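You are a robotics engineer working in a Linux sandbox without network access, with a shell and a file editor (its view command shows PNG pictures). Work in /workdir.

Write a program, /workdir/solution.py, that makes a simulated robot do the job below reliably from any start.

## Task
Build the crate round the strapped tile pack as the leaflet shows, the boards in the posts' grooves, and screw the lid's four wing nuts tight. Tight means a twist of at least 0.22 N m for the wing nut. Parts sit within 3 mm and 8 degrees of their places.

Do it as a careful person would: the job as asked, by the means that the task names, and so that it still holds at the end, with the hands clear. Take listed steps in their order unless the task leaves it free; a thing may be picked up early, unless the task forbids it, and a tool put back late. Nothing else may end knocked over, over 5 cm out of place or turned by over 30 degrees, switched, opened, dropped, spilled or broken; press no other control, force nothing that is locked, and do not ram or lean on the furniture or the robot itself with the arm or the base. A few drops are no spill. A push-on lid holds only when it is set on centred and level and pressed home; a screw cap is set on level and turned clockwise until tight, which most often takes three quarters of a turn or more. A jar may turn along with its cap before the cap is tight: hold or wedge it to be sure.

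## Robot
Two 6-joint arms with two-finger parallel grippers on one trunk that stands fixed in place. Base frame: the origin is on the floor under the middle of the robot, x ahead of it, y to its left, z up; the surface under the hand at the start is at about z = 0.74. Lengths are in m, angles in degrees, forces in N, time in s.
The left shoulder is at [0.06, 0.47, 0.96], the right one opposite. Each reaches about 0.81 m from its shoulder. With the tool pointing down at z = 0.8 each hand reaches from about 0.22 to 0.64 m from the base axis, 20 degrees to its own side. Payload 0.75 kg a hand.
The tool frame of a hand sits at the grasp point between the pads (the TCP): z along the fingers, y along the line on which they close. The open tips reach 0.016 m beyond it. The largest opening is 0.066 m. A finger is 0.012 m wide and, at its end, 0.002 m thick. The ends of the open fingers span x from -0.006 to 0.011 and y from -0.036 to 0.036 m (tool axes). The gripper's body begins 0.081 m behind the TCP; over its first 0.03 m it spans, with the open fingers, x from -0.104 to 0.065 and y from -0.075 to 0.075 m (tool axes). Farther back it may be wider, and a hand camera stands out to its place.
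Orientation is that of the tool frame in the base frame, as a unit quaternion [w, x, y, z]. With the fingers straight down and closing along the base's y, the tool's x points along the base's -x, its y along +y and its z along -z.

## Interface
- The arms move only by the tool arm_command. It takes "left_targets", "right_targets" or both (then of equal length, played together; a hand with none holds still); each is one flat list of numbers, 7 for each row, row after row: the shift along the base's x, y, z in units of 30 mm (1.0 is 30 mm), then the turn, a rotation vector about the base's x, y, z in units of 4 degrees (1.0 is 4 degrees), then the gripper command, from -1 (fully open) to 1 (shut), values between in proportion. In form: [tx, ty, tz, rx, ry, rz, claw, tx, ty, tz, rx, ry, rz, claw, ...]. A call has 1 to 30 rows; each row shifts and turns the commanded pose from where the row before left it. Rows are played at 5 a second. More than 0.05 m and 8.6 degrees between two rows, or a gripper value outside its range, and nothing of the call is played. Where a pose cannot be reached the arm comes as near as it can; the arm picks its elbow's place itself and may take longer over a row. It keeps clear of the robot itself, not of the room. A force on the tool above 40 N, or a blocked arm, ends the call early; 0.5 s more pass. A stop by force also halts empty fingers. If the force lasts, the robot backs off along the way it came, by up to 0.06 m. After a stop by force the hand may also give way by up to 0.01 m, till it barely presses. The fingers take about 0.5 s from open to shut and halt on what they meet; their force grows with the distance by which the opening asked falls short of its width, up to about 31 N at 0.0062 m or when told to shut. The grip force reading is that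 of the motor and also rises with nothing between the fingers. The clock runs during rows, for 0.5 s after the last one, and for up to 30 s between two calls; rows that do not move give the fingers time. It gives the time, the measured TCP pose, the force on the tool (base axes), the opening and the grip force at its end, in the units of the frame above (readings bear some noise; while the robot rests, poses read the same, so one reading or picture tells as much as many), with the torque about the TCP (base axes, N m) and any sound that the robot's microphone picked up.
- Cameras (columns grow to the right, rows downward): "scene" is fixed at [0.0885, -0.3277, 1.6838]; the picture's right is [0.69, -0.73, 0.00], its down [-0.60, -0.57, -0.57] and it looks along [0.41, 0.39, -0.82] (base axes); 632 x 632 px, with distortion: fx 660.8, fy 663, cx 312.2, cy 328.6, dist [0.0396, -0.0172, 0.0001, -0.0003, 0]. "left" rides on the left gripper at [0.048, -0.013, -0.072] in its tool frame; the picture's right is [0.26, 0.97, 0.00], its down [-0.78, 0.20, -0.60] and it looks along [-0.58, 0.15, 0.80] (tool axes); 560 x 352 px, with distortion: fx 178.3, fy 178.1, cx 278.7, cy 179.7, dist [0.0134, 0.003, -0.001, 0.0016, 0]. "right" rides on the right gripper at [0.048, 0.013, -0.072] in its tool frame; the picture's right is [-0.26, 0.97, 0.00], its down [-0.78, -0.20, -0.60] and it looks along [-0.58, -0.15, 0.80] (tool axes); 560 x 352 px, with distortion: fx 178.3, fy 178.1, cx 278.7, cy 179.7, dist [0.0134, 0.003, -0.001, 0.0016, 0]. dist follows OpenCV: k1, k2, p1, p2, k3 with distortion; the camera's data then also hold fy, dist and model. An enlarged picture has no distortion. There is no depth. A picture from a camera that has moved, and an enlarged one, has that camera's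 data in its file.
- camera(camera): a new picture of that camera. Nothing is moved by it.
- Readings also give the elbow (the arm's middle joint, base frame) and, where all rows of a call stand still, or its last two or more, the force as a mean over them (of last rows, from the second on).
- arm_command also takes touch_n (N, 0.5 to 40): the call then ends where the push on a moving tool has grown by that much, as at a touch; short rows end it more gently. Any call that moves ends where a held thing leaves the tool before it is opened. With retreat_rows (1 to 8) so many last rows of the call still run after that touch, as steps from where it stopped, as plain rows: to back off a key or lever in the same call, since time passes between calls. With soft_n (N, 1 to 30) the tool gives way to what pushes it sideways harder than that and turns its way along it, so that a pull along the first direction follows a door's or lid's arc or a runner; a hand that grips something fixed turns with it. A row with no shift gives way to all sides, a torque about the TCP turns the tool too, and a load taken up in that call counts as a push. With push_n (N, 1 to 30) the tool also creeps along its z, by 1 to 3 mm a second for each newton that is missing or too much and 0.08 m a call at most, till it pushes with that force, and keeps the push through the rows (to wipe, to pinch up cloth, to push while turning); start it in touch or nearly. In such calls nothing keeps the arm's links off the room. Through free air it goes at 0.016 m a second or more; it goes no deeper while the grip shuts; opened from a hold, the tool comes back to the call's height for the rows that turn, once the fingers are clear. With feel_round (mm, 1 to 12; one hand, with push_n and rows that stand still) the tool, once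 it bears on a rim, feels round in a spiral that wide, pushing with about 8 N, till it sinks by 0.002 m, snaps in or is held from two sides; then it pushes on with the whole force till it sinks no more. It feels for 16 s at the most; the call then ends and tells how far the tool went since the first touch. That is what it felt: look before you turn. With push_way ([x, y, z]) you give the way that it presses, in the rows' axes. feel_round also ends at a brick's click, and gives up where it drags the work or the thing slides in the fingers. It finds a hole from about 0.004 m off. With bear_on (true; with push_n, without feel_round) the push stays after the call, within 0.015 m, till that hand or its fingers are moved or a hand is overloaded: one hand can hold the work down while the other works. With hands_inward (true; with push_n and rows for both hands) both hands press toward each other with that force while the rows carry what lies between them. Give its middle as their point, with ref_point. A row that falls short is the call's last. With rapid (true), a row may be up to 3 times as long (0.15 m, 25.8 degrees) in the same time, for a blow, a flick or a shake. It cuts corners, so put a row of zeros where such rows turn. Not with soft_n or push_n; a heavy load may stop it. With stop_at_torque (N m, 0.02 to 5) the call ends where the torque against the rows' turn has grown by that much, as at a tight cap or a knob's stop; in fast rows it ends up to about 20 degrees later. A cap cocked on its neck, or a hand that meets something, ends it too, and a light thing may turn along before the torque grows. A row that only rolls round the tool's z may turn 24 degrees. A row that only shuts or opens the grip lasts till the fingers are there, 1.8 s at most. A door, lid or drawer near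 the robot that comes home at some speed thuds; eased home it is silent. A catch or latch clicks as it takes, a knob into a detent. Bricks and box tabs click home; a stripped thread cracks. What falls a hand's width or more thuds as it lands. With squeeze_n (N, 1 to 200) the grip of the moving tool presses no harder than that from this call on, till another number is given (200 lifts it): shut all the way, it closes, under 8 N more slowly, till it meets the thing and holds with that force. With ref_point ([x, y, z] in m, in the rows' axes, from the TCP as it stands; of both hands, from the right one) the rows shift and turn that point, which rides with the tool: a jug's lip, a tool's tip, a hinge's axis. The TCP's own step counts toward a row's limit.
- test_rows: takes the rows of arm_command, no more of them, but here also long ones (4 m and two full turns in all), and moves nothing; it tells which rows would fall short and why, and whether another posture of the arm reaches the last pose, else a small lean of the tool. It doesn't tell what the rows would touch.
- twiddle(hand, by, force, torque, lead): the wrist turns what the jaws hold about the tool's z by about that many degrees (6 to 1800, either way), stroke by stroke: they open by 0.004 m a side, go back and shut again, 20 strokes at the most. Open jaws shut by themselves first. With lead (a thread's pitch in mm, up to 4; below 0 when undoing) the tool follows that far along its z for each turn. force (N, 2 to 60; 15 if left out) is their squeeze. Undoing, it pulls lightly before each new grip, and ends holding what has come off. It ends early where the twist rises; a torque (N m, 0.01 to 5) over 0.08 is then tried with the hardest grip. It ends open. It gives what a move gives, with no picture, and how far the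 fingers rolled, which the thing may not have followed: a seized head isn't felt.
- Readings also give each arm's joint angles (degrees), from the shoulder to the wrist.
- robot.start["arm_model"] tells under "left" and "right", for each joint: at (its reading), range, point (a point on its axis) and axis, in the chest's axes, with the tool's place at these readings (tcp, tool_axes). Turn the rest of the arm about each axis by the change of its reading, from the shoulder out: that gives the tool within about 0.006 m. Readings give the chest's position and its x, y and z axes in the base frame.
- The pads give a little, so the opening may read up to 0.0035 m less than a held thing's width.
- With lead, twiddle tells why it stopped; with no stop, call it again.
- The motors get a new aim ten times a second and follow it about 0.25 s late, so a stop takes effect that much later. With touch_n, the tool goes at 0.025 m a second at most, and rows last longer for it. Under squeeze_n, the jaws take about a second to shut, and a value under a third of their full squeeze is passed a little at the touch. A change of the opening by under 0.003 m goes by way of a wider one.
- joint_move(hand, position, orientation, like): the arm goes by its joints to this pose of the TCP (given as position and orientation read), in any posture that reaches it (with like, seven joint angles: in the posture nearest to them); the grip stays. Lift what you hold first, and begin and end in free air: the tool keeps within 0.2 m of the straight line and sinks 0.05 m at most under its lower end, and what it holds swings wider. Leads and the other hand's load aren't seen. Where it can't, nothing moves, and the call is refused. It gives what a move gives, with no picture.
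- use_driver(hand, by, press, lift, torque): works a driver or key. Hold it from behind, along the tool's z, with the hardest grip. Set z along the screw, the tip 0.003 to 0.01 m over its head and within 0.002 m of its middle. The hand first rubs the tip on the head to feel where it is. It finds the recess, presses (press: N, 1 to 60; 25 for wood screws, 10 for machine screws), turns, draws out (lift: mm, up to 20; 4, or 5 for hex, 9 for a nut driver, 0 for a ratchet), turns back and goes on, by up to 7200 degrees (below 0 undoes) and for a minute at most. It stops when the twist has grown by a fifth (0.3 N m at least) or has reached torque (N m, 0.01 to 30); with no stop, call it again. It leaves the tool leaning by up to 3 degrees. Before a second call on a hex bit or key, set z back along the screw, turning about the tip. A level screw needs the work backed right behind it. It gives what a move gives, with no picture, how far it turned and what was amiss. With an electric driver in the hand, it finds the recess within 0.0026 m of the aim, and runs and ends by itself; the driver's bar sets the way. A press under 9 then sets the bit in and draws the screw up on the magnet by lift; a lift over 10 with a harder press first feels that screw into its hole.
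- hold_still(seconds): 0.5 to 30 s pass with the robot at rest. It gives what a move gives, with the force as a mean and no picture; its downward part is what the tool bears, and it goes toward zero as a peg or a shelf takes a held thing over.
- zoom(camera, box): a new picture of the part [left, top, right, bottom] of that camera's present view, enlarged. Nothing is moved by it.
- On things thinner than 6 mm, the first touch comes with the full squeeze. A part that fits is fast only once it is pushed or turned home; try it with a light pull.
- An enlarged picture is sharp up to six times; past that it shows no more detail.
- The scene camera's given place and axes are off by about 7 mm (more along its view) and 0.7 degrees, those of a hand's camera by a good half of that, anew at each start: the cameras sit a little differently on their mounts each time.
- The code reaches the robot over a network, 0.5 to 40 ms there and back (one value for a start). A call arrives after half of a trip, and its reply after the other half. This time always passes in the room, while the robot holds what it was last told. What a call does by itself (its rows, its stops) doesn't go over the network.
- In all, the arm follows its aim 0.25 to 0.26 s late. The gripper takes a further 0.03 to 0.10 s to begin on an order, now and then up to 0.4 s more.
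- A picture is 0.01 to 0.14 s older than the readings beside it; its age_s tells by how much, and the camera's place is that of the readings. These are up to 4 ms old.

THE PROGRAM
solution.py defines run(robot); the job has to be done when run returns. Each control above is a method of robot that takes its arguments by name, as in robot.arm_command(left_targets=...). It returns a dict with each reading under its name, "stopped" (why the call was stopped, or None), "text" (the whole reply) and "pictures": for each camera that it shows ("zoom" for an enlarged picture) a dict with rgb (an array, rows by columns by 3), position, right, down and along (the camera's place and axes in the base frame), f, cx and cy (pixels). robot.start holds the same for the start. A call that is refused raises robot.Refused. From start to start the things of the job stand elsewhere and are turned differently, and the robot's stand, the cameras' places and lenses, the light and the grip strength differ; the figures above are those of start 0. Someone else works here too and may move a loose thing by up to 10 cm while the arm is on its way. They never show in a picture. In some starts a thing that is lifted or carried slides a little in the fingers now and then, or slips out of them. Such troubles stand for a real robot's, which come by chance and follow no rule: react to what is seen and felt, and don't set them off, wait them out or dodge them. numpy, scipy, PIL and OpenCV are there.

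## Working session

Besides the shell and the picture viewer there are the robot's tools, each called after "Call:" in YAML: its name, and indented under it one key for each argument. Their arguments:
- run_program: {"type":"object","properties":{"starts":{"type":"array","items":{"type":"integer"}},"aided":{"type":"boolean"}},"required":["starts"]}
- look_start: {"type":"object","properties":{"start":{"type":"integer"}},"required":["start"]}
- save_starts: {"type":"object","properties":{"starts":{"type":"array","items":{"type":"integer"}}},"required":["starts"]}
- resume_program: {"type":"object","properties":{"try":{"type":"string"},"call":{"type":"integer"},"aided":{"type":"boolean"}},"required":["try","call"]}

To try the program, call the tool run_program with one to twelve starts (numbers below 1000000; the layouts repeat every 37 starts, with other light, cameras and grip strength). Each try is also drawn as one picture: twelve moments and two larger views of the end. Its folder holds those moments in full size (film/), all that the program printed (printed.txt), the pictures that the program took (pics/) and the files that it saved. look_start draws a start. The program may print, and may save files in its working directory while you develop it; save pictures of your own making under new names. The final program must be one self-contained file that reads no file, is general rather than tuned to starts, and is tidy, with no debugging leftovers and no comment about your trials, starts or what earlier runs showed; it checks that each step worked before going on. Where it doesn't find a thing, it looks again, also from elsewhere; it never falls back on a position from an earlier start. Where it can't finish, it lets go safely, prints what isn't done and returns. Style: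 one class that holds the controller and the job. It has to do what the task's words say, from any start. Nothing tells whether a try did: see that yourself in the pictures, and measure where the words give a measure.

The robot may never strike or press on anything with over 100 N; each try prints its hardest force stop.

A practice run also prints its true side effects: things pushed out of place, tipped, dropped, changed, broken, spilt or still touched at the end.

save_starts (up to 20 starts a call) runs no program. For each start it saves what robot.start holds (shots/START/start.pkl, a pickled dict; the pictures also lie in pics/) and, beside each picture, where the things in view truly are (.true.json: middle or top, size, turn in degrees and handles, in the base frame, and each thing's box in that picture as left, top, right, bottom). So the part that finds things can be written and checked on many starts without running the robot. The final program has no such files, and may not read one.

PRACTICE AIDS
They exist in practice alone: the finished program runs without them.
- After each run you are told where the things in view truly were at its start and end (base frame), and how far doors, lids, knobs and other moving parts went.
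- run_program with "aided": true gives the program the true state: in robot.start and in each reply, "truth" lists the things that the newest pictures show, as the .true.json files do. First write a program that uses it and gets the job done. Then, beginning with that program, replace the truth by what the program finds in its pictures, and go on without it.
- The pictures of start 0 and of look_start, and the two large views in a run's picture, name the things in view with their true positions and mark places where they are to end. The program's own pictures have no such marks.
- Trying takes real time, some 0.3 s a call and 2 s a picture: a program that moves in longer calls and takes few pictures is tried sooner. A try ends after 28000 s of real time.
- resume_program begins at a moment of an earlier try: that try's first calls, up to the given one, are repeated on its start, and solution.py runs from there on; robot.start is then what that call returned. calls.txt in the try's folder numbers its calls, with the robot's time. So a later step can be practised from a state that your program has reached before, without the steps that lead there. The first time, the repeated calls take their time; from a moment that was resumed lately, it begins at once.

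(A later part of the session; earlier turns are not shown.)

View /workdir/dev/a.png

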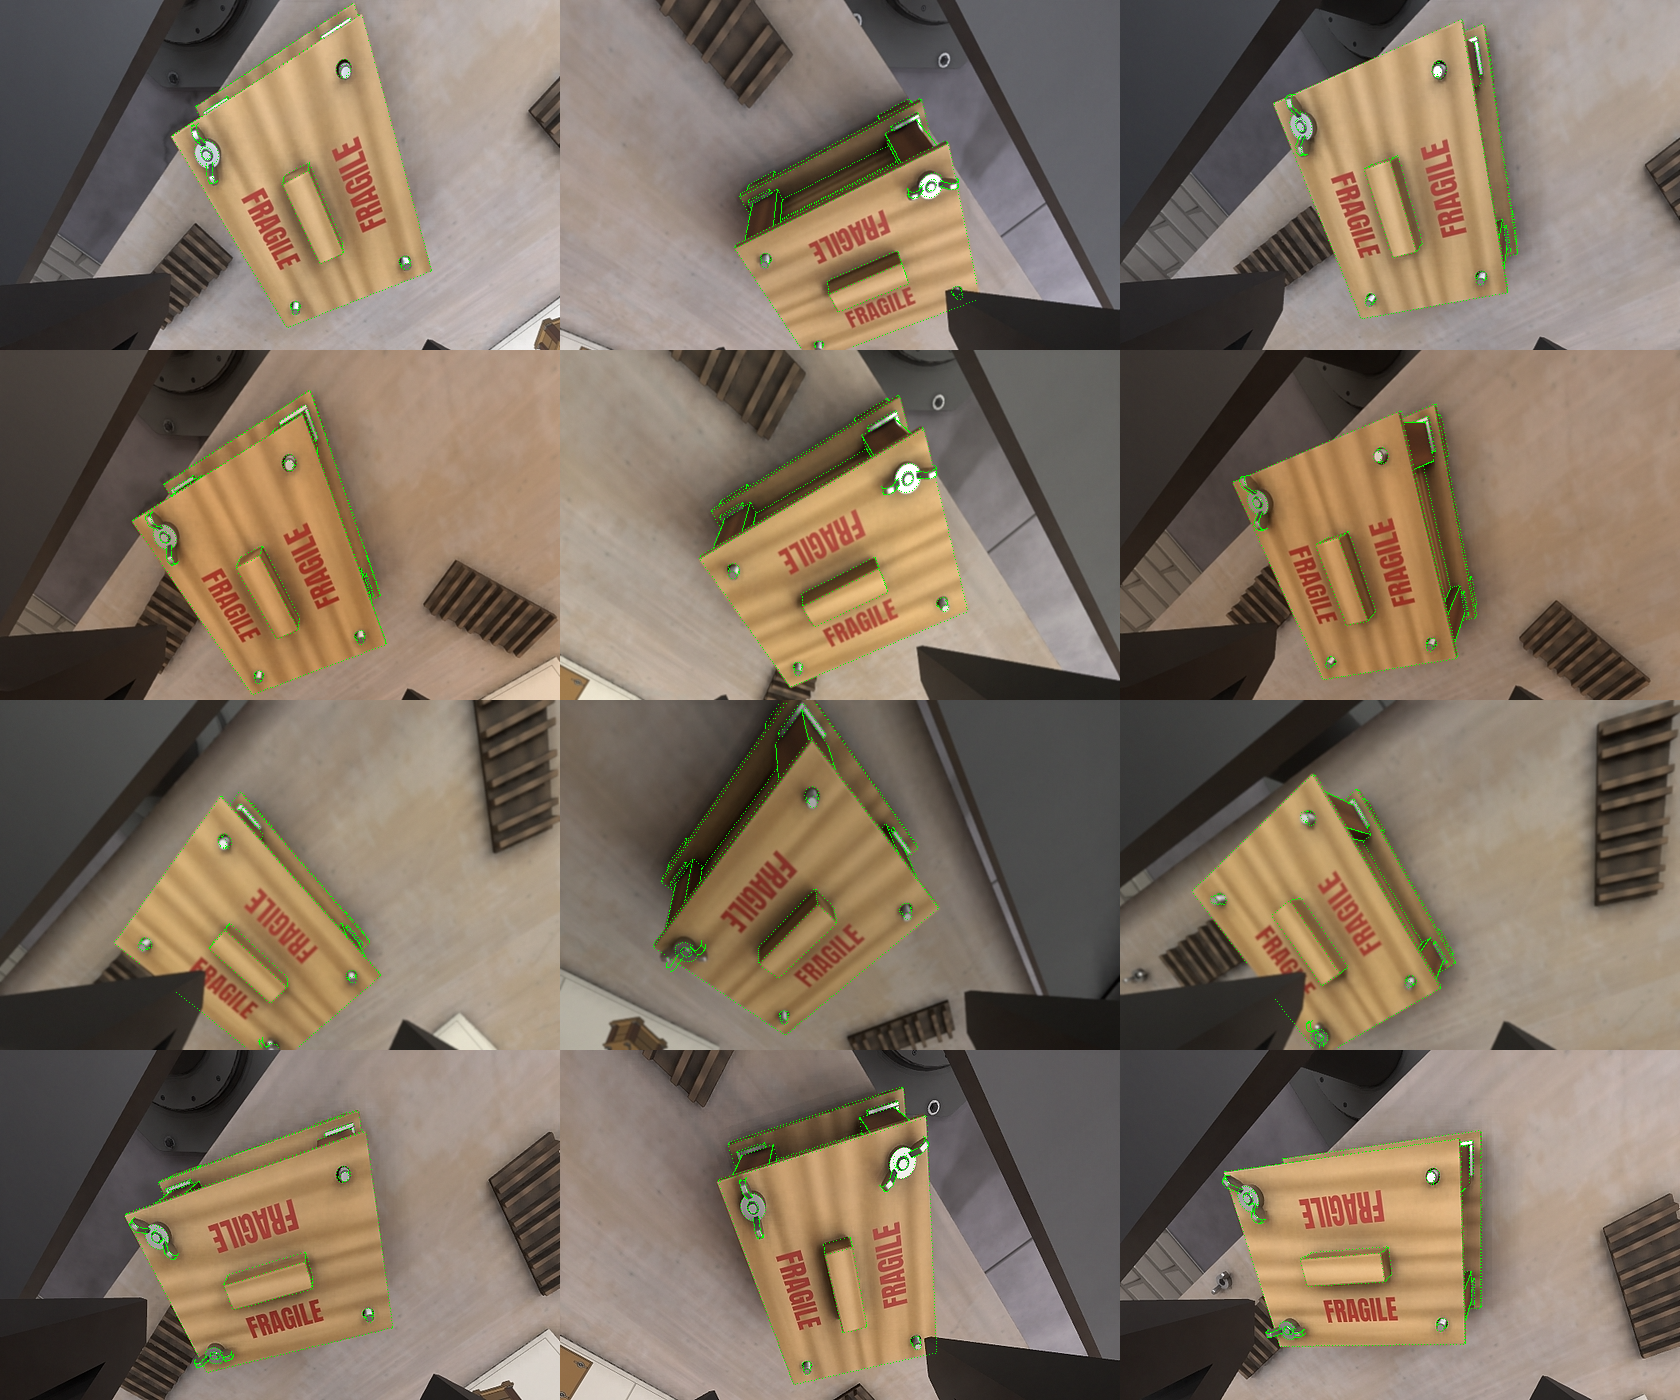

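```bash
cd /workdir/runs; grep -v " over \|stock\|refit\|grip " 047_start5/log.txt | cut -c1-190 | sed 's/the force on the tool passed.*//' | sed -n 1,140p
```

```text
23 38s left 10 err max 3.4
45 74s right 10 err max 3.6
116 130s front 0.29000000000000004
116 130s STATION [547.  -80.6  86.6] [357.   -0.6  91.6] cost 3.6 ['post', 'nut', 'nut'] [((0.075, 0.055), '0.5'), ((-0.075, 0.055), '0.0')] front 0.290
116 130s RELAY nut right tilt 0 [335.4 -40.7] [ 465. -450.] cost 1.3
122 144s grasp [ 0.5 -0.2  1.2]
123 145s shut 36.7
135 163s RELAY post left tilt 10 [421.9  27.2] [465. 300.] cost 2.2
141 175s grasp [-0.6 -1.8  0.3]
142 176s shut 29.3
153 193s RELAY nut right tilt 0 [410.8 -35.4] [ 615. -450.] cost 1.4
161 207s grasp [-0.2 -0.1 -0.1]
162 208s shut 36.7
182 250s grasp [1.3 0.3 0. ]
183 250s shut 7.1
188 256s grasp [0.3 0.  0.5]
189 257s shut 7.2
195 267s PLAN pack left tilt 30 [ 0.  0. 28.] from [669.2 379.8] short 0 cost 7.1
202 280s grasp [-0.5 -0.4 -0.4]
203 281s shut 23.9
210 293s stopped stopped in row 9 (left hand): 
212 296s stopped stopped in row 8 (left hand): 
214 299s stopped stopped in row 10 (left hand): 
216 302s stopped stopped in row 11 (left hand): 
218 305s stopped stopped in row 9 (left hand): 
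218 305s TROUBLE the left arm was stopped on its way ['<lambda>', 'fill_seat', 'approach', 'attend', 'travel']
220 308s stopped stopped in row 8 (left hand): 
222 311s stopped stopped in row 8 (left hand): 
224 314s stopped stopped in row 9 (left hand): 
226 317s stopped stopped in row 9 (left hand): 
228 321s stopped stopped in row 9 (left hand): 
228 321s TROUBLE the left arm was stopped on its way ['empty_hands', 'set_down', 'travel']
230 323s stopped stopped in row 8 (left hand): 
239 337s PLAN pack left tilt 30 [ 0.  0. 28.] from [541.1 124.2] short 0 cost 5.3
246 345s grasp [0.3 0.1 0.8]
247 346s shut 23.8
259 363s measure [0.8 0.1 0.6][0.2 0.1 0.1] 0.62/1992 | [-0.1 -0.1 -0. ][-0.1  0.   0.2] 0.60/1312 cam [0. 0. 0.][0. 0. 0.]
259 363s align [[-3.9 -3.3  9. ] [-3.9 -3.6  6.5]]
267 370s measure [1.  0.2 0.5][0.1 0.2 0.2] 0.63/2008 | [ 0.1 -0.3 -0.1][-0.2 -0.1  0.2] 0.63/1313 cam [0. 0. 0.][0. 0. 0.]
267 370s align [[ 0.4 -0.6  5.3] [ 0.4 -0.6  5.1]]
272 373s measure [1.5 0.  0.6][0.1 0.1 0.2] 0.63/1960 | [ 0.1 -0.6 -0.1][-0.4 -0.   0.1] 0.64/1248 cam [0. 0. 0.][0. 0. 0.]
272 373s align [[-0.1  0.5 -5.9] [-0.1  0.3 -5.8]]
273 374s down [ 0.4 -0.5  1.7]
279 378s measure [ 0.   0.1 -0.4][0.1 0.1 0. ] 0.61/2321 | [-0.1 -0.2 -0.5][-0.3 -0.1  0.3] 0.64/1128 cam [0. 0. 0.][0. 0. 0.]
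279 378s seated [-0.  -0.2 -0.1][-0.2  0.1  0.3] 0.64
279 378s PLAN post left tilt 0 [75. 55. 28.] from [431.5 174.5] short 0 cost 1.9
287 395s grasp [0.3 0.6 0.6]
288 396s shut 29.2
296 404s measure [ 0.  -0.3  0.5][-0.3 -0.  -0.1] 0.66/1555 | [ 0.1  0.5 -0. ][ 0.8 -0.1 -0.4] 0.64/1100 cam [0. 0. 0.][0. 0. 0.]
296 404s align [[-0.1 -1.7 16.1]]
304 412s measure [ 0.  -0.2  0.3][-0.4 -0.1 -0. ] 0.64/1496 | [ 0.1  0.5 -0. ][ 0.8 -0.1 -0.4] 0.62/1118 cam [0. 0. 0.][0. 0. 0.]
304 412s align [[ 0.  -0.   4.7]]
309 414s measure [-0.  -0.2  0.2][-0.3 -0.1 -0. ] 0.65/1434 | [ 0.1  0.5 -0. ][ 0.8 -0.1 -0.4] 0.65/1142 cam [0. 0. 0.][0. 0. 0.]
309 414s align [[ 0.4 -0.3 -6.3]]
310 416s down [-0.1 -0.3 -0.2]
311 419s down [ 0.1  0.3 -0.4]
312 421s down [-0.3  0.5  2.1]
318 424s measure [ 0.1 -0.5  0.1][-0.2 -0.1  0. ] 0.64/1338 | [-0.3  0.5 -0.1][ 0.3  0.  -0.3] 0.62/1334 cam [0. 0. 0.][0. 0. 0.]
318 424s seated [-0.1  0.1 -0. ][ 0.1 -0.  -0.3] 0.62
318 424s PLAN post left tilt 0 [ 75. -55.  28.] from [396.6 228.1] short 0 cost 2.8
325 436s grasp [ 0.6 -0.5  1. ]
326 437s shut 28.8
334 445s measure [ 0.2 -0.9  0.6][-0.3 -0.1 -0. ] 0.67/2358 | [-0.1  0.   0.1][0.  0.4 0.1] 0.66/1101 cam [0. 0. 0.][0. 0. 0.]
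334 445s align [[ 1.2 -1.8 16.4]]
340 449s measure [ 0.2 -0.7  0.4][-0.3 -0.1 -0. ] 0.66/2289 | [-0.2  0.   0.1][-0.   0.4  0.1] 0.64/1130 cam [0. 0. 0.][0. 0. 0.]
340 449s align [[-0.7 -0.1  4.9]]
345 451s measure [ 0.1 -0.9  0.3][-0.4 -0.1 -0. ] 0.67/2228 | [-0.1  0.   0. ][-0.   0.4  0.2] 0.66/1156 cam [0. 0. 0.][0. 0. 0.]
345 451s align [[ 0.1  0.1 -5.5]]
346 454s down [ 0.2 -0.3 -0.3]
347 456s down [ 0.2 -0.3 -0.5]
348 458s down [ 0.2 -0.1  2.2]
354 462s measure [ 0.1 -0.8  0.4][-0.3 -0.  -0. ] 0.63/1734 | [-1.3  0.2  0.9][-0.   0.4 -0.4] 0.62/1472 cam [0. 0. 0.][0. 0. 0.]
354 462s seated [-0.7  0.2  0.1][ 0.   0.1 -0.4] 0.62
354 462s PLAN post left tilt 30 [-75.  55.  28.] from [410.7 388.8] short 0 cost 6.7
362 480s grasp [0.4 0.1 0.2]
363 481s shut 28.9
372 492s measure [0.3 0.1 0.4][ 0.  -0.3  0.2] 0.63/2608 | [-0.5  0.   0.1][-0.   0.5 -0.1] 0.71/831 cam [0. 0. 0.][0. 0. 0.]
372 492s align [[-3.9  1.9 18.1]]
379 498s measure [0.4 0.  0.7][ 0.  -0.3  0.1] 0.63/2568 | [-0.4  0.   0. ][ 0.   0.5 -0. ] 0.67/860 cam [0. 0. 0.][0. 0. 0.]
379 498s align [[-0.6  0.3  4.6]]
384 500s measure [0.4 0.3 0.3][ 0.1 -0.3  0.1] 0.62/2550 | [-0.4  0.1  0. ][0.1 0.5 0. ] 0.69/904 cam [0. 0. 0.][0. 0. 0.]
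384 500s align [[-0.  -0.2 -4.4]]
385 503s down [ 0.7 -0.1  1.1]
386 505s down [ 1.1 -0.4  0. ]
387 507s down [ 0.2 -0.3  0.5]
388 509s down [ 0.2 -0.6  1.9]
394 512s measure [0.9 0.4 0.6][ 0.2 -0.4  0. ] 0.60/2385 | [-0.9  0.2  0.3][ 0.3  0.2 -0.1] 0.66/965 cam [0. 0. 0.][0. 0. 0.]
394 512s seated [-0.6 -0.5 -0. ][-0.1  0.  -0.1] 0.66
394 512s RELAY post left tilt 30 [465.9 300.4] [515. -25.] cost 7.5
402 528s grasp [-1.  -0.3 -0.5]
403 529s shut 29.1
414 548s PLAN post right tilt 20 [-75. -55.  28.] from [517.  -27.5] short 0 cost 4.1
423 565s grasp [-0.2  1.1  0.5]
424 566s shut 28.6
432 577s measure [0.1 1.  0.9][ 0.3  0.  -0.1] 0.63/1574 | [-0.2 -0.  -0.1][-0.   0.1  0.1] 0.62/1053 cam [0. 0. 0.][0. 0. 0.]
432 577s align [[ 2.9 -0.4 17.3]]
439 582s measure [0.  0.8 1.3][ 0.3  0.  -0.1] 0.63/1572 | [-0.2 -0.1 -0.1][0.  0.1 0. ] 0.62/1068 cam [0. 0. 0.][0. 0. 0.]
439 582s align [[-0.1  0.5  6. ]]
444 585s measure [-0.3  1.   1. ][ 0.3  0.2 -0.1] 0.62/1588 | [-0.2 -0.1 -0.1][0.  0.1 0. ] 0.62/1063 cam [0. 0. 0.][0. 0. 0.]
444 585s align [[ 0.7 -0.2 -5.8]]
445 587s down [ 0.4 -0.5  1.4]
446 590s down [ 0.6 -0.6  0.9]
447 592s down [0.4 0.  1.2]
453 595s measure [0.  0.8 0.6][ 0.4 -0.1  0.1] 0.65/1522 | [-0.   0.6  0.4][ 0.2 -0.   0.2] 0.56/1452 cam [0. 0. 0.][0. 0. 0.]
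453 595s seated [-0.1  0.1  0.2][-0.1  0.   0.1] 0.56
453 595s PLAN short board right tilt 0 [-75.   0.  28.] from [ 358.3 -203.3] short 44 cost 4.2
460 608s grasp [0.2 0.1 0.5]
461 608s shut 6.8
470 617s measure [0.2 0.2 1. ][ 0.2 -0.   0.1] 0.59/2144 | [-0.4 -0.1  1. ][-0.1  0.3  0. ] 0.47/642 | [-0.6 -0.4  1. ][-0.1  0.3  0.5] 0.64/611 | [0.3 0.3 0.9][0.1 0.2 0.6] 0.60/956 cam [0.
470 617s align [[ 1.5 -0.9 30.3] [ 1.5 -1.7 31.1]]
478 625s measure [0.3 0.1 1. ][ 0.2 -0.1  0.1] 0.59/2020 | [-0.  -0.1  1.1][-0.1 -0.1  0. ] 0.45/680 | [-0.5 -0.3  1. ][-0.1  0.3  0.4] 0.64/606 | [0.5 0.3 1. ][0.1 0.  0.6] 0.59/796 cam [0.
478 625s align [[ 0.4 -0.4  5.3] [ 0.4  0.1  5.1]]
483 628s measure [0.3 0.  1.1][ 0.2 -0.1  0.1] 0.58/1916 | [ 0.  -0.1  1. ][-0.1 -0.1  0. ] 0.43/666 | [-0.5 -0.5  1. ][-0.2  0.3  0.4] 0.63/601 | [0.5 0.2 1.1][ 0.1 -0.1  0.6] 0.57/760 cam 
483 628s align [[ 0.5 -0.6 -6.3] [ 0.5 -0.1 -6.3]]
484 631s down [ 0.9  0.1 -0.4]
485 632s down [-0.3  0.1 -0.6]
491 637s measure [ 0.6 -0.2  0.3][ 0.1 -0.2  0.1] 0.58/2033 | [-0.5 -1.5  0.3][-2.4 -0.   0.3] 0.47/552 | [-0.3 -0.2  0.2][-0.1  0.1  0.3] 0.63/896 | [ 0.3 -0.   0.3][-0.2  0.2  0.5] 0.58/10
491 637s seated [-0.2 -2.2  0.2][-2.6 -0.1 -0.1] 0.47
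491 637s PLAN short board right tilt 40 [75.  0. 28.] from [ 357.7 -243.3] short 51 cost 11.6
497 650s grasp [-1.2  0.2  0.1]
498 650s shut 6.9
509 670s measure [0.5 0.5 1.4][ 0.1  0.  -0.2] 0.51/2335 | [0.2 0.  0. ][ 0.  -0.1 -0.1] 0.45/694 | [ 1.5 -0.3  0.5][-0.1 -0.2 -0. ] 0.53/377 | [-0.5 -0.2  1.3][-0.   0.   0.5] 0.71/959 cam 
509 670s align [[ 1.6 -3.5 32.9] [ 1.5 -4.4 32.4]]
517 678s measure [ 0.4 -0.1  1.1][-0.1 -0.2  0. ] 0.49/1956 | [ 0.1 -0.1  0. ][ 0. -0.  0.] 0.51/720 | [-0.5 -0.3  1.4][-0.1  0.2 -0.6] 0.51/435 | [-0.5 -0.4  1.4][-0.1  0.2  0.8] 0.69/851 c
517 678s align [[1.  0.5 3.7] [1.  2.1 4.3]]
523 682s measure [0.4 0.1 1.4][ 0.  -0.1  0. ] 0.48/1978 | [ 0.3 -0.1  0.1][ 0. -0. -0.] 0.51/722 | [-0.1 -0.3  1.6][-0.1  0.   0.1] 0.52/431 | [-0.4 -0.3  1.7][-0.1  0.1  0.7] 0.68/937 cam 
523 682s align [[-0.1 -0.1  4.1] [-0.1 -0.1  3.8]]
528 685s measure [ 0.5 -0.3  1.1][-0.2 -0.2  0.1] 0.48/1997 | [ 0.1 -0.1 -0.1][ 0.  -0.1 -0. ] 0.53/636 | [-0.7  0.1  1.5][ 0.1  0.3 -0.4] 0.55/457 | [-0.6 -0.6  1.7][-0.3  0.3  0.8] 0.70/82
528 685s align [[ 0.8 -0.1 -6.8] [ 0.8  0.2 -6.8]]
529 688s down [-0.5  0.1  0.6]
530 690s down [-0.2  0.  -3.9]
536 694s measure [0.7 0.1 1.2][-0.  -0.  -0.1] 0.52/2651 | [-0.6  0.6  1. ][0.3 0.2 0.5] 0.44/451 | [1.2 0.1 0.9][ 0.  -0.6  0. ] 0.63/480 | [-0.9 -0.2  1.6][-0.1  0.2  0.4] 0.65/994 cam [0.
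536 694s seated [-0.2  0.6 -0.2][0.4 0.2 0.4] 0.44
536 694s PLAN long board left tilt 0 [ 0. 55. 28.] from [563.3 246.2] short 0 cost 2.6
542 705s grasp [ 0.1  0.6 -0.2]
543 706s shut 7.
553 725s measure [ 0.  -0.9 -0. ][-0.3 -0.  -0. ] 0.53/1851 | [-1.6  0.2 -0.7][-0.2  0.4  0.2] 0.52/712 | [-0.1  0.6 -0.2][ 0.3 -0.1 -0.3] 0.57/645 | [ 0.5 -0.6  0.1][-0.  -0.5  0.1] 0.57/34
553 725s align [[ 0.   1.8 29.6] [-0.   2.9 30.7]]
562 734s measure [-0.4 -1.   0. ][-0.3  0.1 -0. ] 0.53/1690 | [-1.1  0.2 -0.3][-0.1  0.9  0.2] 0.53/692 | [ 0.4  0.5 -0.2][ 0.2 -0.1 -0.2] 0.58/498 | [ 0.6 -0.8  0. ][-0.3 -0.4  0.2] 0.58/32
562 734s align [[-0.5  0.7  5.4] [-0.5  0.3  5.4]]
```

View /workdir/runs/047_start5/film.png

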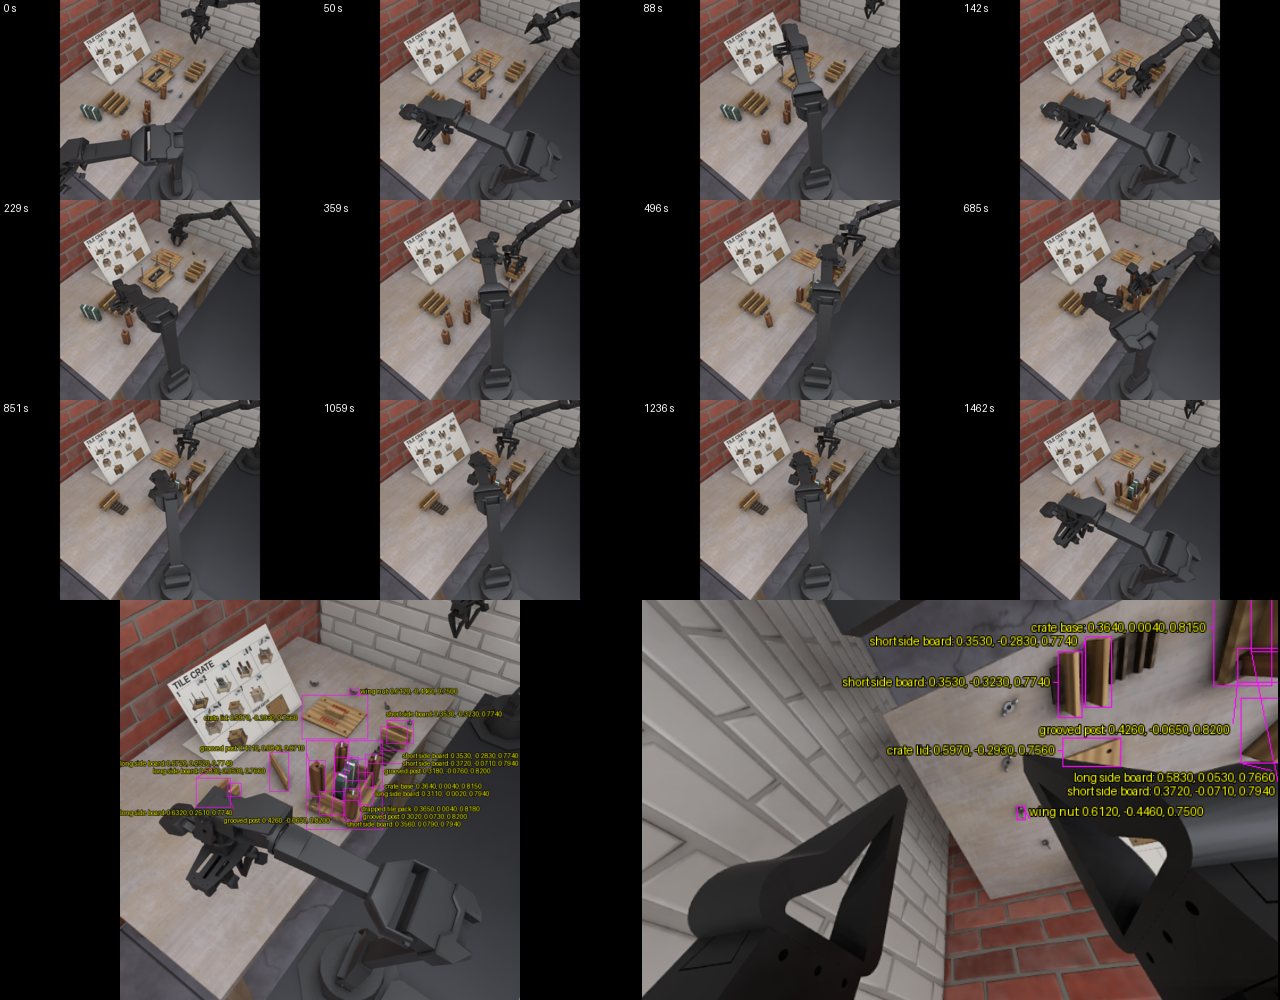

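```bash
cd /workdir/runs; grep -v " over \|stock\|refit\|grip " 047_start5/log.txt | cut -c1-230 | sed 's/the force on the tool passed.*//' | sed -n 141,215p
```

```text
567 737s measure [-0.1 -0.4 -0. ][-0.2  0.1 -0.1] 0.54/1620 | [-0.6  0.2 -0.4][-0.1  1.1  0.2] 0.55/646 | [ 0.3  0.6 -0.1][ 0.2 -0.1  1.1] 0.60/479 | [-0.1 -0.5  0. ][-0.3  0.1 -0. ] 0.57/324 cam [0. 0. 0.][0. 0. 0.]
567 737s align [[-0.6  0.2 -5.5] [-0.6 -0.1 -5.3]]
568 740s down [-0.5 -1.6  0.5]
569 742s down [-0.3  0.2 -0.5]
570 744s down [ 0.6 -1.1  2.5]
576 748s measure [-0.4  0.3 -0.2][-0.1  0.1  0.1] 0.59/1854 | [-0.4 -0.8 -0.8][-0.1  0.1 -0.1] 0.41/686 | [0.  0.2 0. ][ 0.3 -0.2  1.6] 0.69/632 | [ 0.1 -0.5  0. ][-0.2 -0.2 -2.6] 0.66/547 cam [0. 0. 0.][0. 0. 0.]
576 748s seated [-0.3 -0.4 -0.5][-0.   0.  -0.2] 0.41
576 748s PLAN long board left tilt -20 [  0. -55.  28.] from [603.  247.2] short 0 cost 5.1
581 760s grasp [ 0.2  0.3 -0.9]
582 760s shut 6.8
591 771s measure [ 0.3 -1.3 -0.2][-0.2 -0.2 -0.4] 0.50/1839 | [-0.9 -0.2 -0.4][ 0.3 -1.   0.3] 0.50/596 | [-1.6 -1.4 -0.5][ 0.   0.3 -0.3] 0.56/618 | [ 0.1 -0.3 -0.3][-0.2 -0.   0.1] 0.61/625 cam [0. 0. 0.][0. 0. 0.]
591 771s align [[-3.1 -2.  30.7] [-3.1 -0.6 32.8]]
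598 776s measure [ 0.4 -1.3  0.7][-0.3 -0.3 -0.3] 0.51/1834 | [-0.3 -0.3 -0.4][ 0.3 -0.7  0.4] 0.53/752 | [-1.5 -1.3  0.6][ 0.1  0.3 -0.2] 0.55/541 | [ 0.  -0.4  0.7][-0.2 -0.   0.1] 0.59/554 cam [0. 0. 0.][0. 0. 0.]
598 776s align [[ 0.9  0.4  4.3] [ 0.9 -0.3  4.6]]
603 779s measure [ 0.2 -0.   0.5][-0.3 -0.3 -0.1] 0.51/1806 | [-0.8 -0.4  1.4][ 0.1 -2.3  0.2] 0.51/744 | [-0.1 -1.5  0.6][0.1 0.3 0. ] 0.53/538 | [0.3 0.2 0.5][ 0.  -0.  -1.4] 0.60/577 cam [0. 0. 0.][0. 0. 0.]
603 779s align [[-0.6  1.5 -0.1] [-0.8 -0.1 -6.2]]
612 788s measure [ 0.4 -0.4  0.6][-0.3 -0.3 -0.1] 0.49/1818 | [-0.5 -0.4 -1.1][0.2 1.9 0.2] 0.53/742 | [-0.4 -1.6  0.6][ 0.1  0.3 -0. ] 0.53/551 | [ 0.7 -0.1  0.5][-0.2 -0.1 -1.5] 0.59/545 cam [0. 0. 0.][0. 0. 0.]
612 788s align [[-0.9  0.   6.7] [-0.9  1.   4.2]]
618 799s measure [-0.4 -0.   0.2][-0.1 -0.1 -0.4] 0.50/1775 | [ 3.4 -0.4 -3.2][ 0.1 -7.4  0.2] 0.53/752 | [-0.4 -0.7 -0.2][ 0.   0.2 -0.8] 0.53/528 | [0.3 0.5 0.1][ 0.2  0.1 -1.5] 0.61/603 cam [0. 0. 0.][0. 0. 0.]
618 799s align [[-1.9  0.5  0.8] [-2.1  0.2 -7.6]]
627 808s measure [-0.1 -0.8  0.4][-0.3 -0.1 -0.3] 0.49/1756 | [ 0.3 -0.3 -1.1][0.2 0.6 0.2] 0.53/760 | [-0.8 -1.3  0.3][ 0.1  0.4 -0.5] 0.53/549 | [ 0.7 -0.2  0.6][-0.3  0.1 -1.3] 0.59/558 cam [0. 0. 0.][0. 0. 0.]
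627 808s align [[0.8 0.6 4.5] [0.8 0.9 4.8]]
633 819s measure [-0.1 -1.2  0.2][-0.2 -0.1 -0.5] 0.50/1702 | [-0.1 -0.2 -0.6][0.3 0.1 0.1] 0.54/742 | [-0.7 -0.4  0.4][ 0.4  0.4 -0.2] 0.48/537 | [ 0.5 -0.6  0.3][-0.3  0.1  1.1] 0.60/600 cam [0. 0. 0.][0. 0. 0.]
633 819s align [[ 1.3 -0.6 -7.6] [ 1.3 -0.8 -5.6]]
634 822s down [-0.3 -1.4  0.7]
635 824s down [-0.6 -1.1  0.4]
636 826s down [ 2.9 -3.3 19.4]
638 835s down [ 4.3 -4.5 19.2]
640 845s down [ 4.8 -4.1 18.7]
643 858s TROUBLE the long board sticks on its way down ['<lambda>', 'fill_seat', 'let_down']
654 881s PLAN long board left tilt -20 [  0. -55.  28.] from [415.8 249.2] short 0 cost 4.9
661 890s grasp [-0.8 -0.1 -0.8]
662 891s shut 6.8
671 905s measure [ 1.2 -2.6  0.1][-0.2 -0.1 -0.2] 0.55/1811 | [ 0.4 -0.4 -4. ][0.2 0.  0.3] 0.54/642 | [-1.8  0.7  1.1][ 0.   0.6 -5.8] 0.65/640 | [ 1.8 -1.6  0.4][-0.2  0.1  5.7] 0.64/823 cam [0. 0. 0.][0. 0. 0.]
671 905s align [[-0.2 -1.9 30.1] [-0.2 -4.4 31. ]]
679 914s measure [ 0.6 -1.4  0.5][-0.1 -0.2 -0.3] 0.53/1758 | [-0.2 -0.3  0.5][ 0.2 -1.1  0.2] 0.55/739 | [-0.9 -0.7  0.7][ 0.2  0.2 -5. ] 0.61/553 | [ 0.9 -0.2  0.3][0.  0.2 5.1] 0.57/616 cam [0. 0. 0.][0. 0. 0.]
679 914s align [[ 2.9 -0.5  5.2] [ 2.9  0.   5.5]]
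688 925s measure [ 0.3 -0.6  0.4][-0.1 -0.2 -0.2] 0.51/1781 | [-0.8 -0.3  0.1][ 0.2 -1.1  0.2] 0.55/743 | [-0.1 -1.4  0.5][ 0.   0.3 -4.8] 0.60/554 | [0.9 0.2 0.4][-0.2  0.   5.5] 0.58/615 cam [0. 0. 0.][0. 0. 0.]
688 925s align [[-0.2  0.3  5.8] [-0.2  0.6  6.1]]
693 929s measure [ 0.4 -0.8  0.4][-0.2 -0.3 -0.2] 0.52/1831 | [-0.7 -0.4  0.7][ 0.  -0.6  0.2] 0.54/748 | [-0.2 -0.4  0.8][ 0.1  0.2 -4.9] 0.58/562 | [0.7 0.2 0.4][ 0.1 -0.6  5.1] 0.57/611 cam [0. 0. 0.][0. 0. 0.]
693 929s align [[0.4 1.  0.5] [0.4 0.9 1. ]]
699 935s measure [ 0.7 -1.3  0.6][-0.1 -0.2 -0.3] 0.54/1762 | [ 3.1 -0.4 -3.3][ 0.1 -6.2  0.2] 0.54/746 | [-0.8 -1.1  0.7][ 0.2  0.2 -4.9] 0.61/556 | [ 0.6 -0.4  0.3][0.  0.2 4.5] 0.61/623 cam [0. 0. 0.][0. 0. 0.]
699 935s align [[1.  0.2 5.5] [1.  0.3 4.9]]
705 947s measure [ 0.1 -1.3  0.2][-0.2 -0.1 -0.4] 0.52/1814 | [ 2.6 -0.3 -3.5][ 0.1 -7.5  0.3] 0.53/727 | [-0.9  0.1  0.4][ 0.2  0.3 -5.1] 0.60/542 | [ 0.5 -0.8  0.3][-0.2  0.   1.9] 0.65/681 cam [0. 0. 0.][0. 0. 0.]
705 947s align [[-3.1  0.2  0.4] [-3.4 -0.1 -9. ]]
713 956s measure [-0.1 -1.5  0.3][-0.1 -0.1 -0.6] 0.54/1722 | [ 0.3 -0.3 -0.3][ 0.2 -0.6  0.2] 0.55/765 | [-1.4  0.1  0.4][ 0.2  0.2 -5.2] 0.61/558 | [ 0.1 -0.3  0.3][-0.   0.2  3. ] 0.62/652 cam [0. 0. 0.][0. 0. 0.]
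713 956s align [[1.  0.2 3.7] [1.  0.5 4.4]]
719 968s measure [ 0.7 -0.6 -0.1][-0.  -0.1  0.1] 0.53/1697 | [-1.6 -0.3  0.7][0.1 3.7 0.1] 0.53/720 | [ 0.5 -0.8  0.2][ 0.2  0.1 -4.5] 0.55/541 | [ 1.6 -0.2 -0. ][-0.   0.2  4.2] 0.59/669 cam [0. 0. 0.][0. 0. 0.]
719 968s align [[-2.5 -0.7  1.4] [-2.9 -0.6 -8.5]]
727 977s measure [-0.2 -0.6  0.2][-0.1 -0.1 -0.3] 0.53/1689 | [-0.1 -0.2 -0.2][ 0.2 -2.   0.2] 0.55/770 | [-0.1 -0.   0.3][ 0.3  0.2 -4.9] 0.59/546 | [0.4 0.5 0.2][-0.1  0.1  5.3] 0.59/654 cam [0. 0. 0.][0. 0. 0.]
727 977s align [[-0.  -1.   3.8] [-0.   0.   4. ]]
733 989s measure [-0.1 -0.4  0.1][-0.   0.  -0.1] 0.53/1708 | [-1.5 -0.3  0.2][0.1 3.4 0. ] 0.51/740 | [0.3 0.  0.3][ 0.3 -0.1 -4.7] 0.55/559 | [0.6 0.5 0.5][0.8 0.3 4.8] 0.63/701 cam [0. 0. 0.][0. 0. 0.]
733 989s align [[-2.8  0.8  1. ] [-3.2 -0.5 -8.9]]
734 993s TROUBLE the long board has slid in the fingers ['<lambda>', 'fill_seat', 'enter', 'insist_on_grip']
747 1023s PLAN long board left tilt -30 [  0. -55.  28.] from [588.1  50.2] short 8 cost 6.9
755 1035s grasp [ 0.5 -0.9  0.3]
756 1036s shut 7.1
768 1059s measure [-0.1 -0.9 -0. ][-0.1 -0.2 -0.5] 0.51/1794 | [ 0.2 -0.3 -0. ][ 0.1 -1.9  0.2] 0.54/653 | [-0.6  2.3  1. ][-0.   0.4 -5.7] 0.64/678 | [ 0.1  0.5 -0.2][-0.1  0.1  4.3] 0.61/659 cam [0. 0. 0.][0. 0. 0.]
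768 1059s align [[ 1.2  1.9 29.2] [ 1.2  0.5 30.4]]
777 1069s measure [-0.4 -1.7  0.3][-0.1 -0.1 -0.8] 0.52/1707 | [ 0.4 -0.3 -0.4][ 0.1 -0.6  0.2] 0.54/767 | [-1.7  2.6  1.3][ 0.2  0.4 -5.8] 0.63/585 | [-0.3  0.   0.4][0.  0.2 4. ] 0.60/665 cam [0. 0. 0.][0. 0. 0.]
777 1069s align [[0.9 0.3 4.8] [0.9 0.5 4.8]]
782 1074s measure [ 0.1 -1.2  0.2][-0.1 -0.1 -0.4] 0.51/1711 | [ 1.2 -0.4 -1.4][ 0.1 -1.7  0.1] 0.55/760 | [-0.8  0.   0.6][ 0.2 -0.5 -4.5] 0.58/537 | [ 0.3 -0.2  0.3][ 0.2 -0.3  3.8] 0.61/669 cam [0. 0. 0.][0. 0. 0.]
782 1074s align [[ 2.5 -0.1 -3. ] [ 2.4  1.3  1.3]]
788 1079s measure [-0.2 -1.3  0.3][-0.  -0.1 -0.7] 0.52/1715 | [ 0.4 -0.2  0.1][ 0.1 -2.2  0.2] 0.55/756 | [-1.5  0.9  0.4][ 0.2  0.2 -3.2] 0.54/584 | [-0.5  0.1  0.2][0.1 0.2 3.6] 0.62/665 cam [0. 0. 0.][0. 0. 0.]
788 1079s align [[0.4 0.2 4.8] [0.4 0.2 6.1]]
794 1090s measure [ 0.3 -1.3 -0.2][-0.1 -0.1 -0.3] 0.53/1726 | [ 0.1 -0.2 -0.1][ 0.2 -0.5  0.2] 0.53/720 | [-0.4 -0.9  0.1][ 0.2  0.1 -0.7] 0.50/534 | [ 0.9 -0.4 -0.1][-0.   0.1  3.6] 0.64/694 cam [0. 0. 0.][0. 0. 0.]
794 1090s align [[ 1.3 -0.4 -7.2] [ 1.3 -0.4 -6.6]]
795 1095s down [-0.2 -1.  -1.1]
796 1097s down [-0.2 -0.9  1.1]
797 1098s down [ 1.2 -1.2 10.4]
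799 1108s down [ 2.7 -2.  10.6]
801 1117s down [ 3.6 -3.  10.4]
804 1131s TROUBLE the long board sticks on its way down ['<lambda>', 'fill_seat', 'let_down']
815 1148s PLAN long board left tilt -20 [  0. -55.  28.] from [565.1  76.4] short 0 cost 5.2
822 1157s grasp [ 1.2 -0.4 -0.4]
```

```bash
cd /workdir/runs; sed -n '/^195 267s PLAN/,/^239 337s/p' 047_start5/log.txt | cut -c1-200; sed -n 200,236p 047_start5/calls.txt | cut -c1-100; ls 047_start5; grep -c "stopped" 04[4-7]*/log.txt; grep -h "passed its limit" 04[4-7]*/log.txt | wc -l
```

```text
195 267s PLAN pack left tilt 30 [ 0.  0. 28.] from [669.2 379.8] short 0 cost 7.1
198 274s refit pack [0.2 0.1 3.1][-0.4 -0.2 -0.2] 0.68/0.53/267
199 276s   over [[ 1.3  1.  -1.6]] [0.1 0.3 0.2]
200 278s   over [[-0.3  0.3 -1. ]] [ 0.2 -0.5  0. ]
201 278s refit pack [-1.7 -0.6  0.7][-0.2  0.4  0.3] 0.70/0.58/271
202 280s grasp [-0.5 -0.4 -0.4]
203 281s shut 23.9
205 283s grip left [ 2.6 -0.4  0.3][-0.3 -1.2  0.1] 0.60/0.57/327
210 293s stopped stopped in row 9 (left hand): the force on the tool passed its limit at 40 N (the readings are from after the stop); the commanded pose is now the measured one
212 296s stopped stopped in row 8 (left hand): the force on the tool passed its limit at 40 N (the readings are from after the stop); the commanded pose is now the measured one
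214 299s stopped stopped in row 10 (left hand): the force on the tool passed its limit at 40 N (the readings are from after the stop); the commanded pose is now the measured one
216 302s stopped stopped in row 11 (left hand): the force on the tool passed its limit at 40 N (the readings are from after the stop); the commanded pose is now the measured one
218 305s stopped stopped in row 9 (left hand): the force on the tool passed its limit at 40 N (the readings are from after the stop); the commanded pose is now the measured one
218 305s TROUBLE the left arm was stopped on its way ['<lambda>', 'fill_seat', 'approach', 'attend', 'travel']
220 308s stopped stopped in row 8 (left hand): the force on the tool passed its limit at 40 N (the readings are from after the stop); the commanded pose is now the measured one
222 311s stopped stopped in row 8 (left hand): the force on the tool passed its limit at 40 N (the readings are from after the stop); the commanded pose is now the measured one
224 314s stopped stopped in row 9 (left hand): the force on the tool passed its limit at 40 N (the readings are from after the stop); the commanded pose is now the measured one
226 317s stopped stopped in row 9 (left hand): the force on the tool passed its limit at 40 N (the readings are from after the stop); the commanded pose is now the measured one
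228 321s stopped stopped in row 9 (left hand): the force on the tool passed its limit at 40 N (the readings are from after the stop); the commanded pose is now the measured one
228 321s TROUBLE the left arm was stopped on its way ['empty_hands', 'set_down', 'travel']
230 323s stopped stopped in row 8 (left hand): the force on the tool passed its limit at 40 N (the readings are from after the stop); the commanded pose is now the measured one
233 330s grip left [ 0.9  0.5 -0.2][ 0.2 -0.7  0.1] 0.62/0.47/327
235 333s   over [[-0.7  0.4 -2. ] [-0.7  0.5 -2.3]] [ 0.  -0.1  0.1]
239 337s refit pack [-1.  -1.2  1.6][-0.1  0.2 -0.2] 0.69/0.61/243
200 277.8 s arm_command
201 277.8 s zoom
202 279.8 s arm_command
203 280.7 s arm_command
204 282.6 s arm_command
205 282.6 s zoom
206 283.7 s arm_command
207 284.9 s arm_command
208 289.2 s arm_command
209 290.4 s arm_command
210 292.6 s arm_command
211 293.4 s joint_move
212 295.6 s arm_command
213 296.3 s joint_move
214 298.8 s arm_command
215 299.6 s joint_move
216 302.2 s arm_command
217 302.9 s joint_move
218 305.3 s arm_command
219 306.1 s joint_move
220 308.1 s arm_command
221 308.9 s joint_move
222 311.2 s arm_command
223 311.9 s joint_move
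224 314.1 s arm_command
225 314.9 s joint_move
226 317.4 s arm_command
227 318.1 s joint_move
228 320.6 s arm_command
229 321.4 s joint_move
230 323.4 s arm_command
231 324.1 s joint_move
232 330.3 s arm_command
233 330.3 s zoom
234 331.2 s arm_command
235 332.9 s arm_command
236 334.4 s arm_command
calls.txt
ck
dbg
film
film.png
log.txt
pics
printed.txt
solution.py
st
044_start18/log.txt:8
044_start19/log.txt:8
044_start21/log.txt:4
044_start22/log.txt:6
044_start23/log.txt:1
044_start24/log.txt:9
044_start27/log.txt:8
044_start28/log.txt:9
045_start21/log.txt:1
045_start22/log.txt:4
045_start23/log.txt:14
045_start31/log.txt:6
047_start0/log.txt:9
047_start10/log.txt:5
047_start16/log.txt:18
047_start2/log.txt:5
047_start21/log.txt:3
047_start23/log.txt:14
047_start33/log.txt:0
047_start34/log.txt:4
047_start35/log.txt:9
047_start36/log.txt:11
047_start5/log.txt:13
047_start8/log.txt:40
51
```

```bash
cd /workdir/runs; for r in 04[4-7]_*; do [ -f $r/log.txt ] && awk -v r=$r '/PLAN|RELAY|STATION/{last=$0} /passed its limit/{c[substr(last,1,90)]++} END{for(k in c) print r, c[k], k}' $r/log.txt; done
```

```text
044_start23 1 660 875s PLAN short board left tilt 0 [75.  0. 80.] from [298.2   1.4] short 0 cost 1.3
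045_start21 1 785 990s PLAN nut right tilt 0 [-75. -55. 140.] from [ 284.6 -506.9] short 0 cost 2.5
045_start23 2 767 1031s PLAN short board left tilt 0 [-75.   0.  80.] from [300.2   4.9] short 0 cost 1.
045_start23 5 481 625s PLAN short board left tilt 0 [75.  0. 28.] from [299.9   4. ] short 44 cost 3.5
045_start23 3 732 972s RELAY short board right tilt 0 [ 288.2 -206.3] [298.   0.] cost 1.2
047_start16 1 1206 1831s PLAN nut left tilt 0 [ 75.  55. 140.] from [345.5 -22.4] short 0 cost 1.9
047_start5 11 195 267s PLAN pack left tilt 30 [ 0.  0. 28.] from [669.2 379.8] short 0 cost 7.1
047_start8 27 1031 1467s PLAN nut left tilt 0 [ 75. -55. 140.] from [284.3  51.7] short 0 cost 0.5
```

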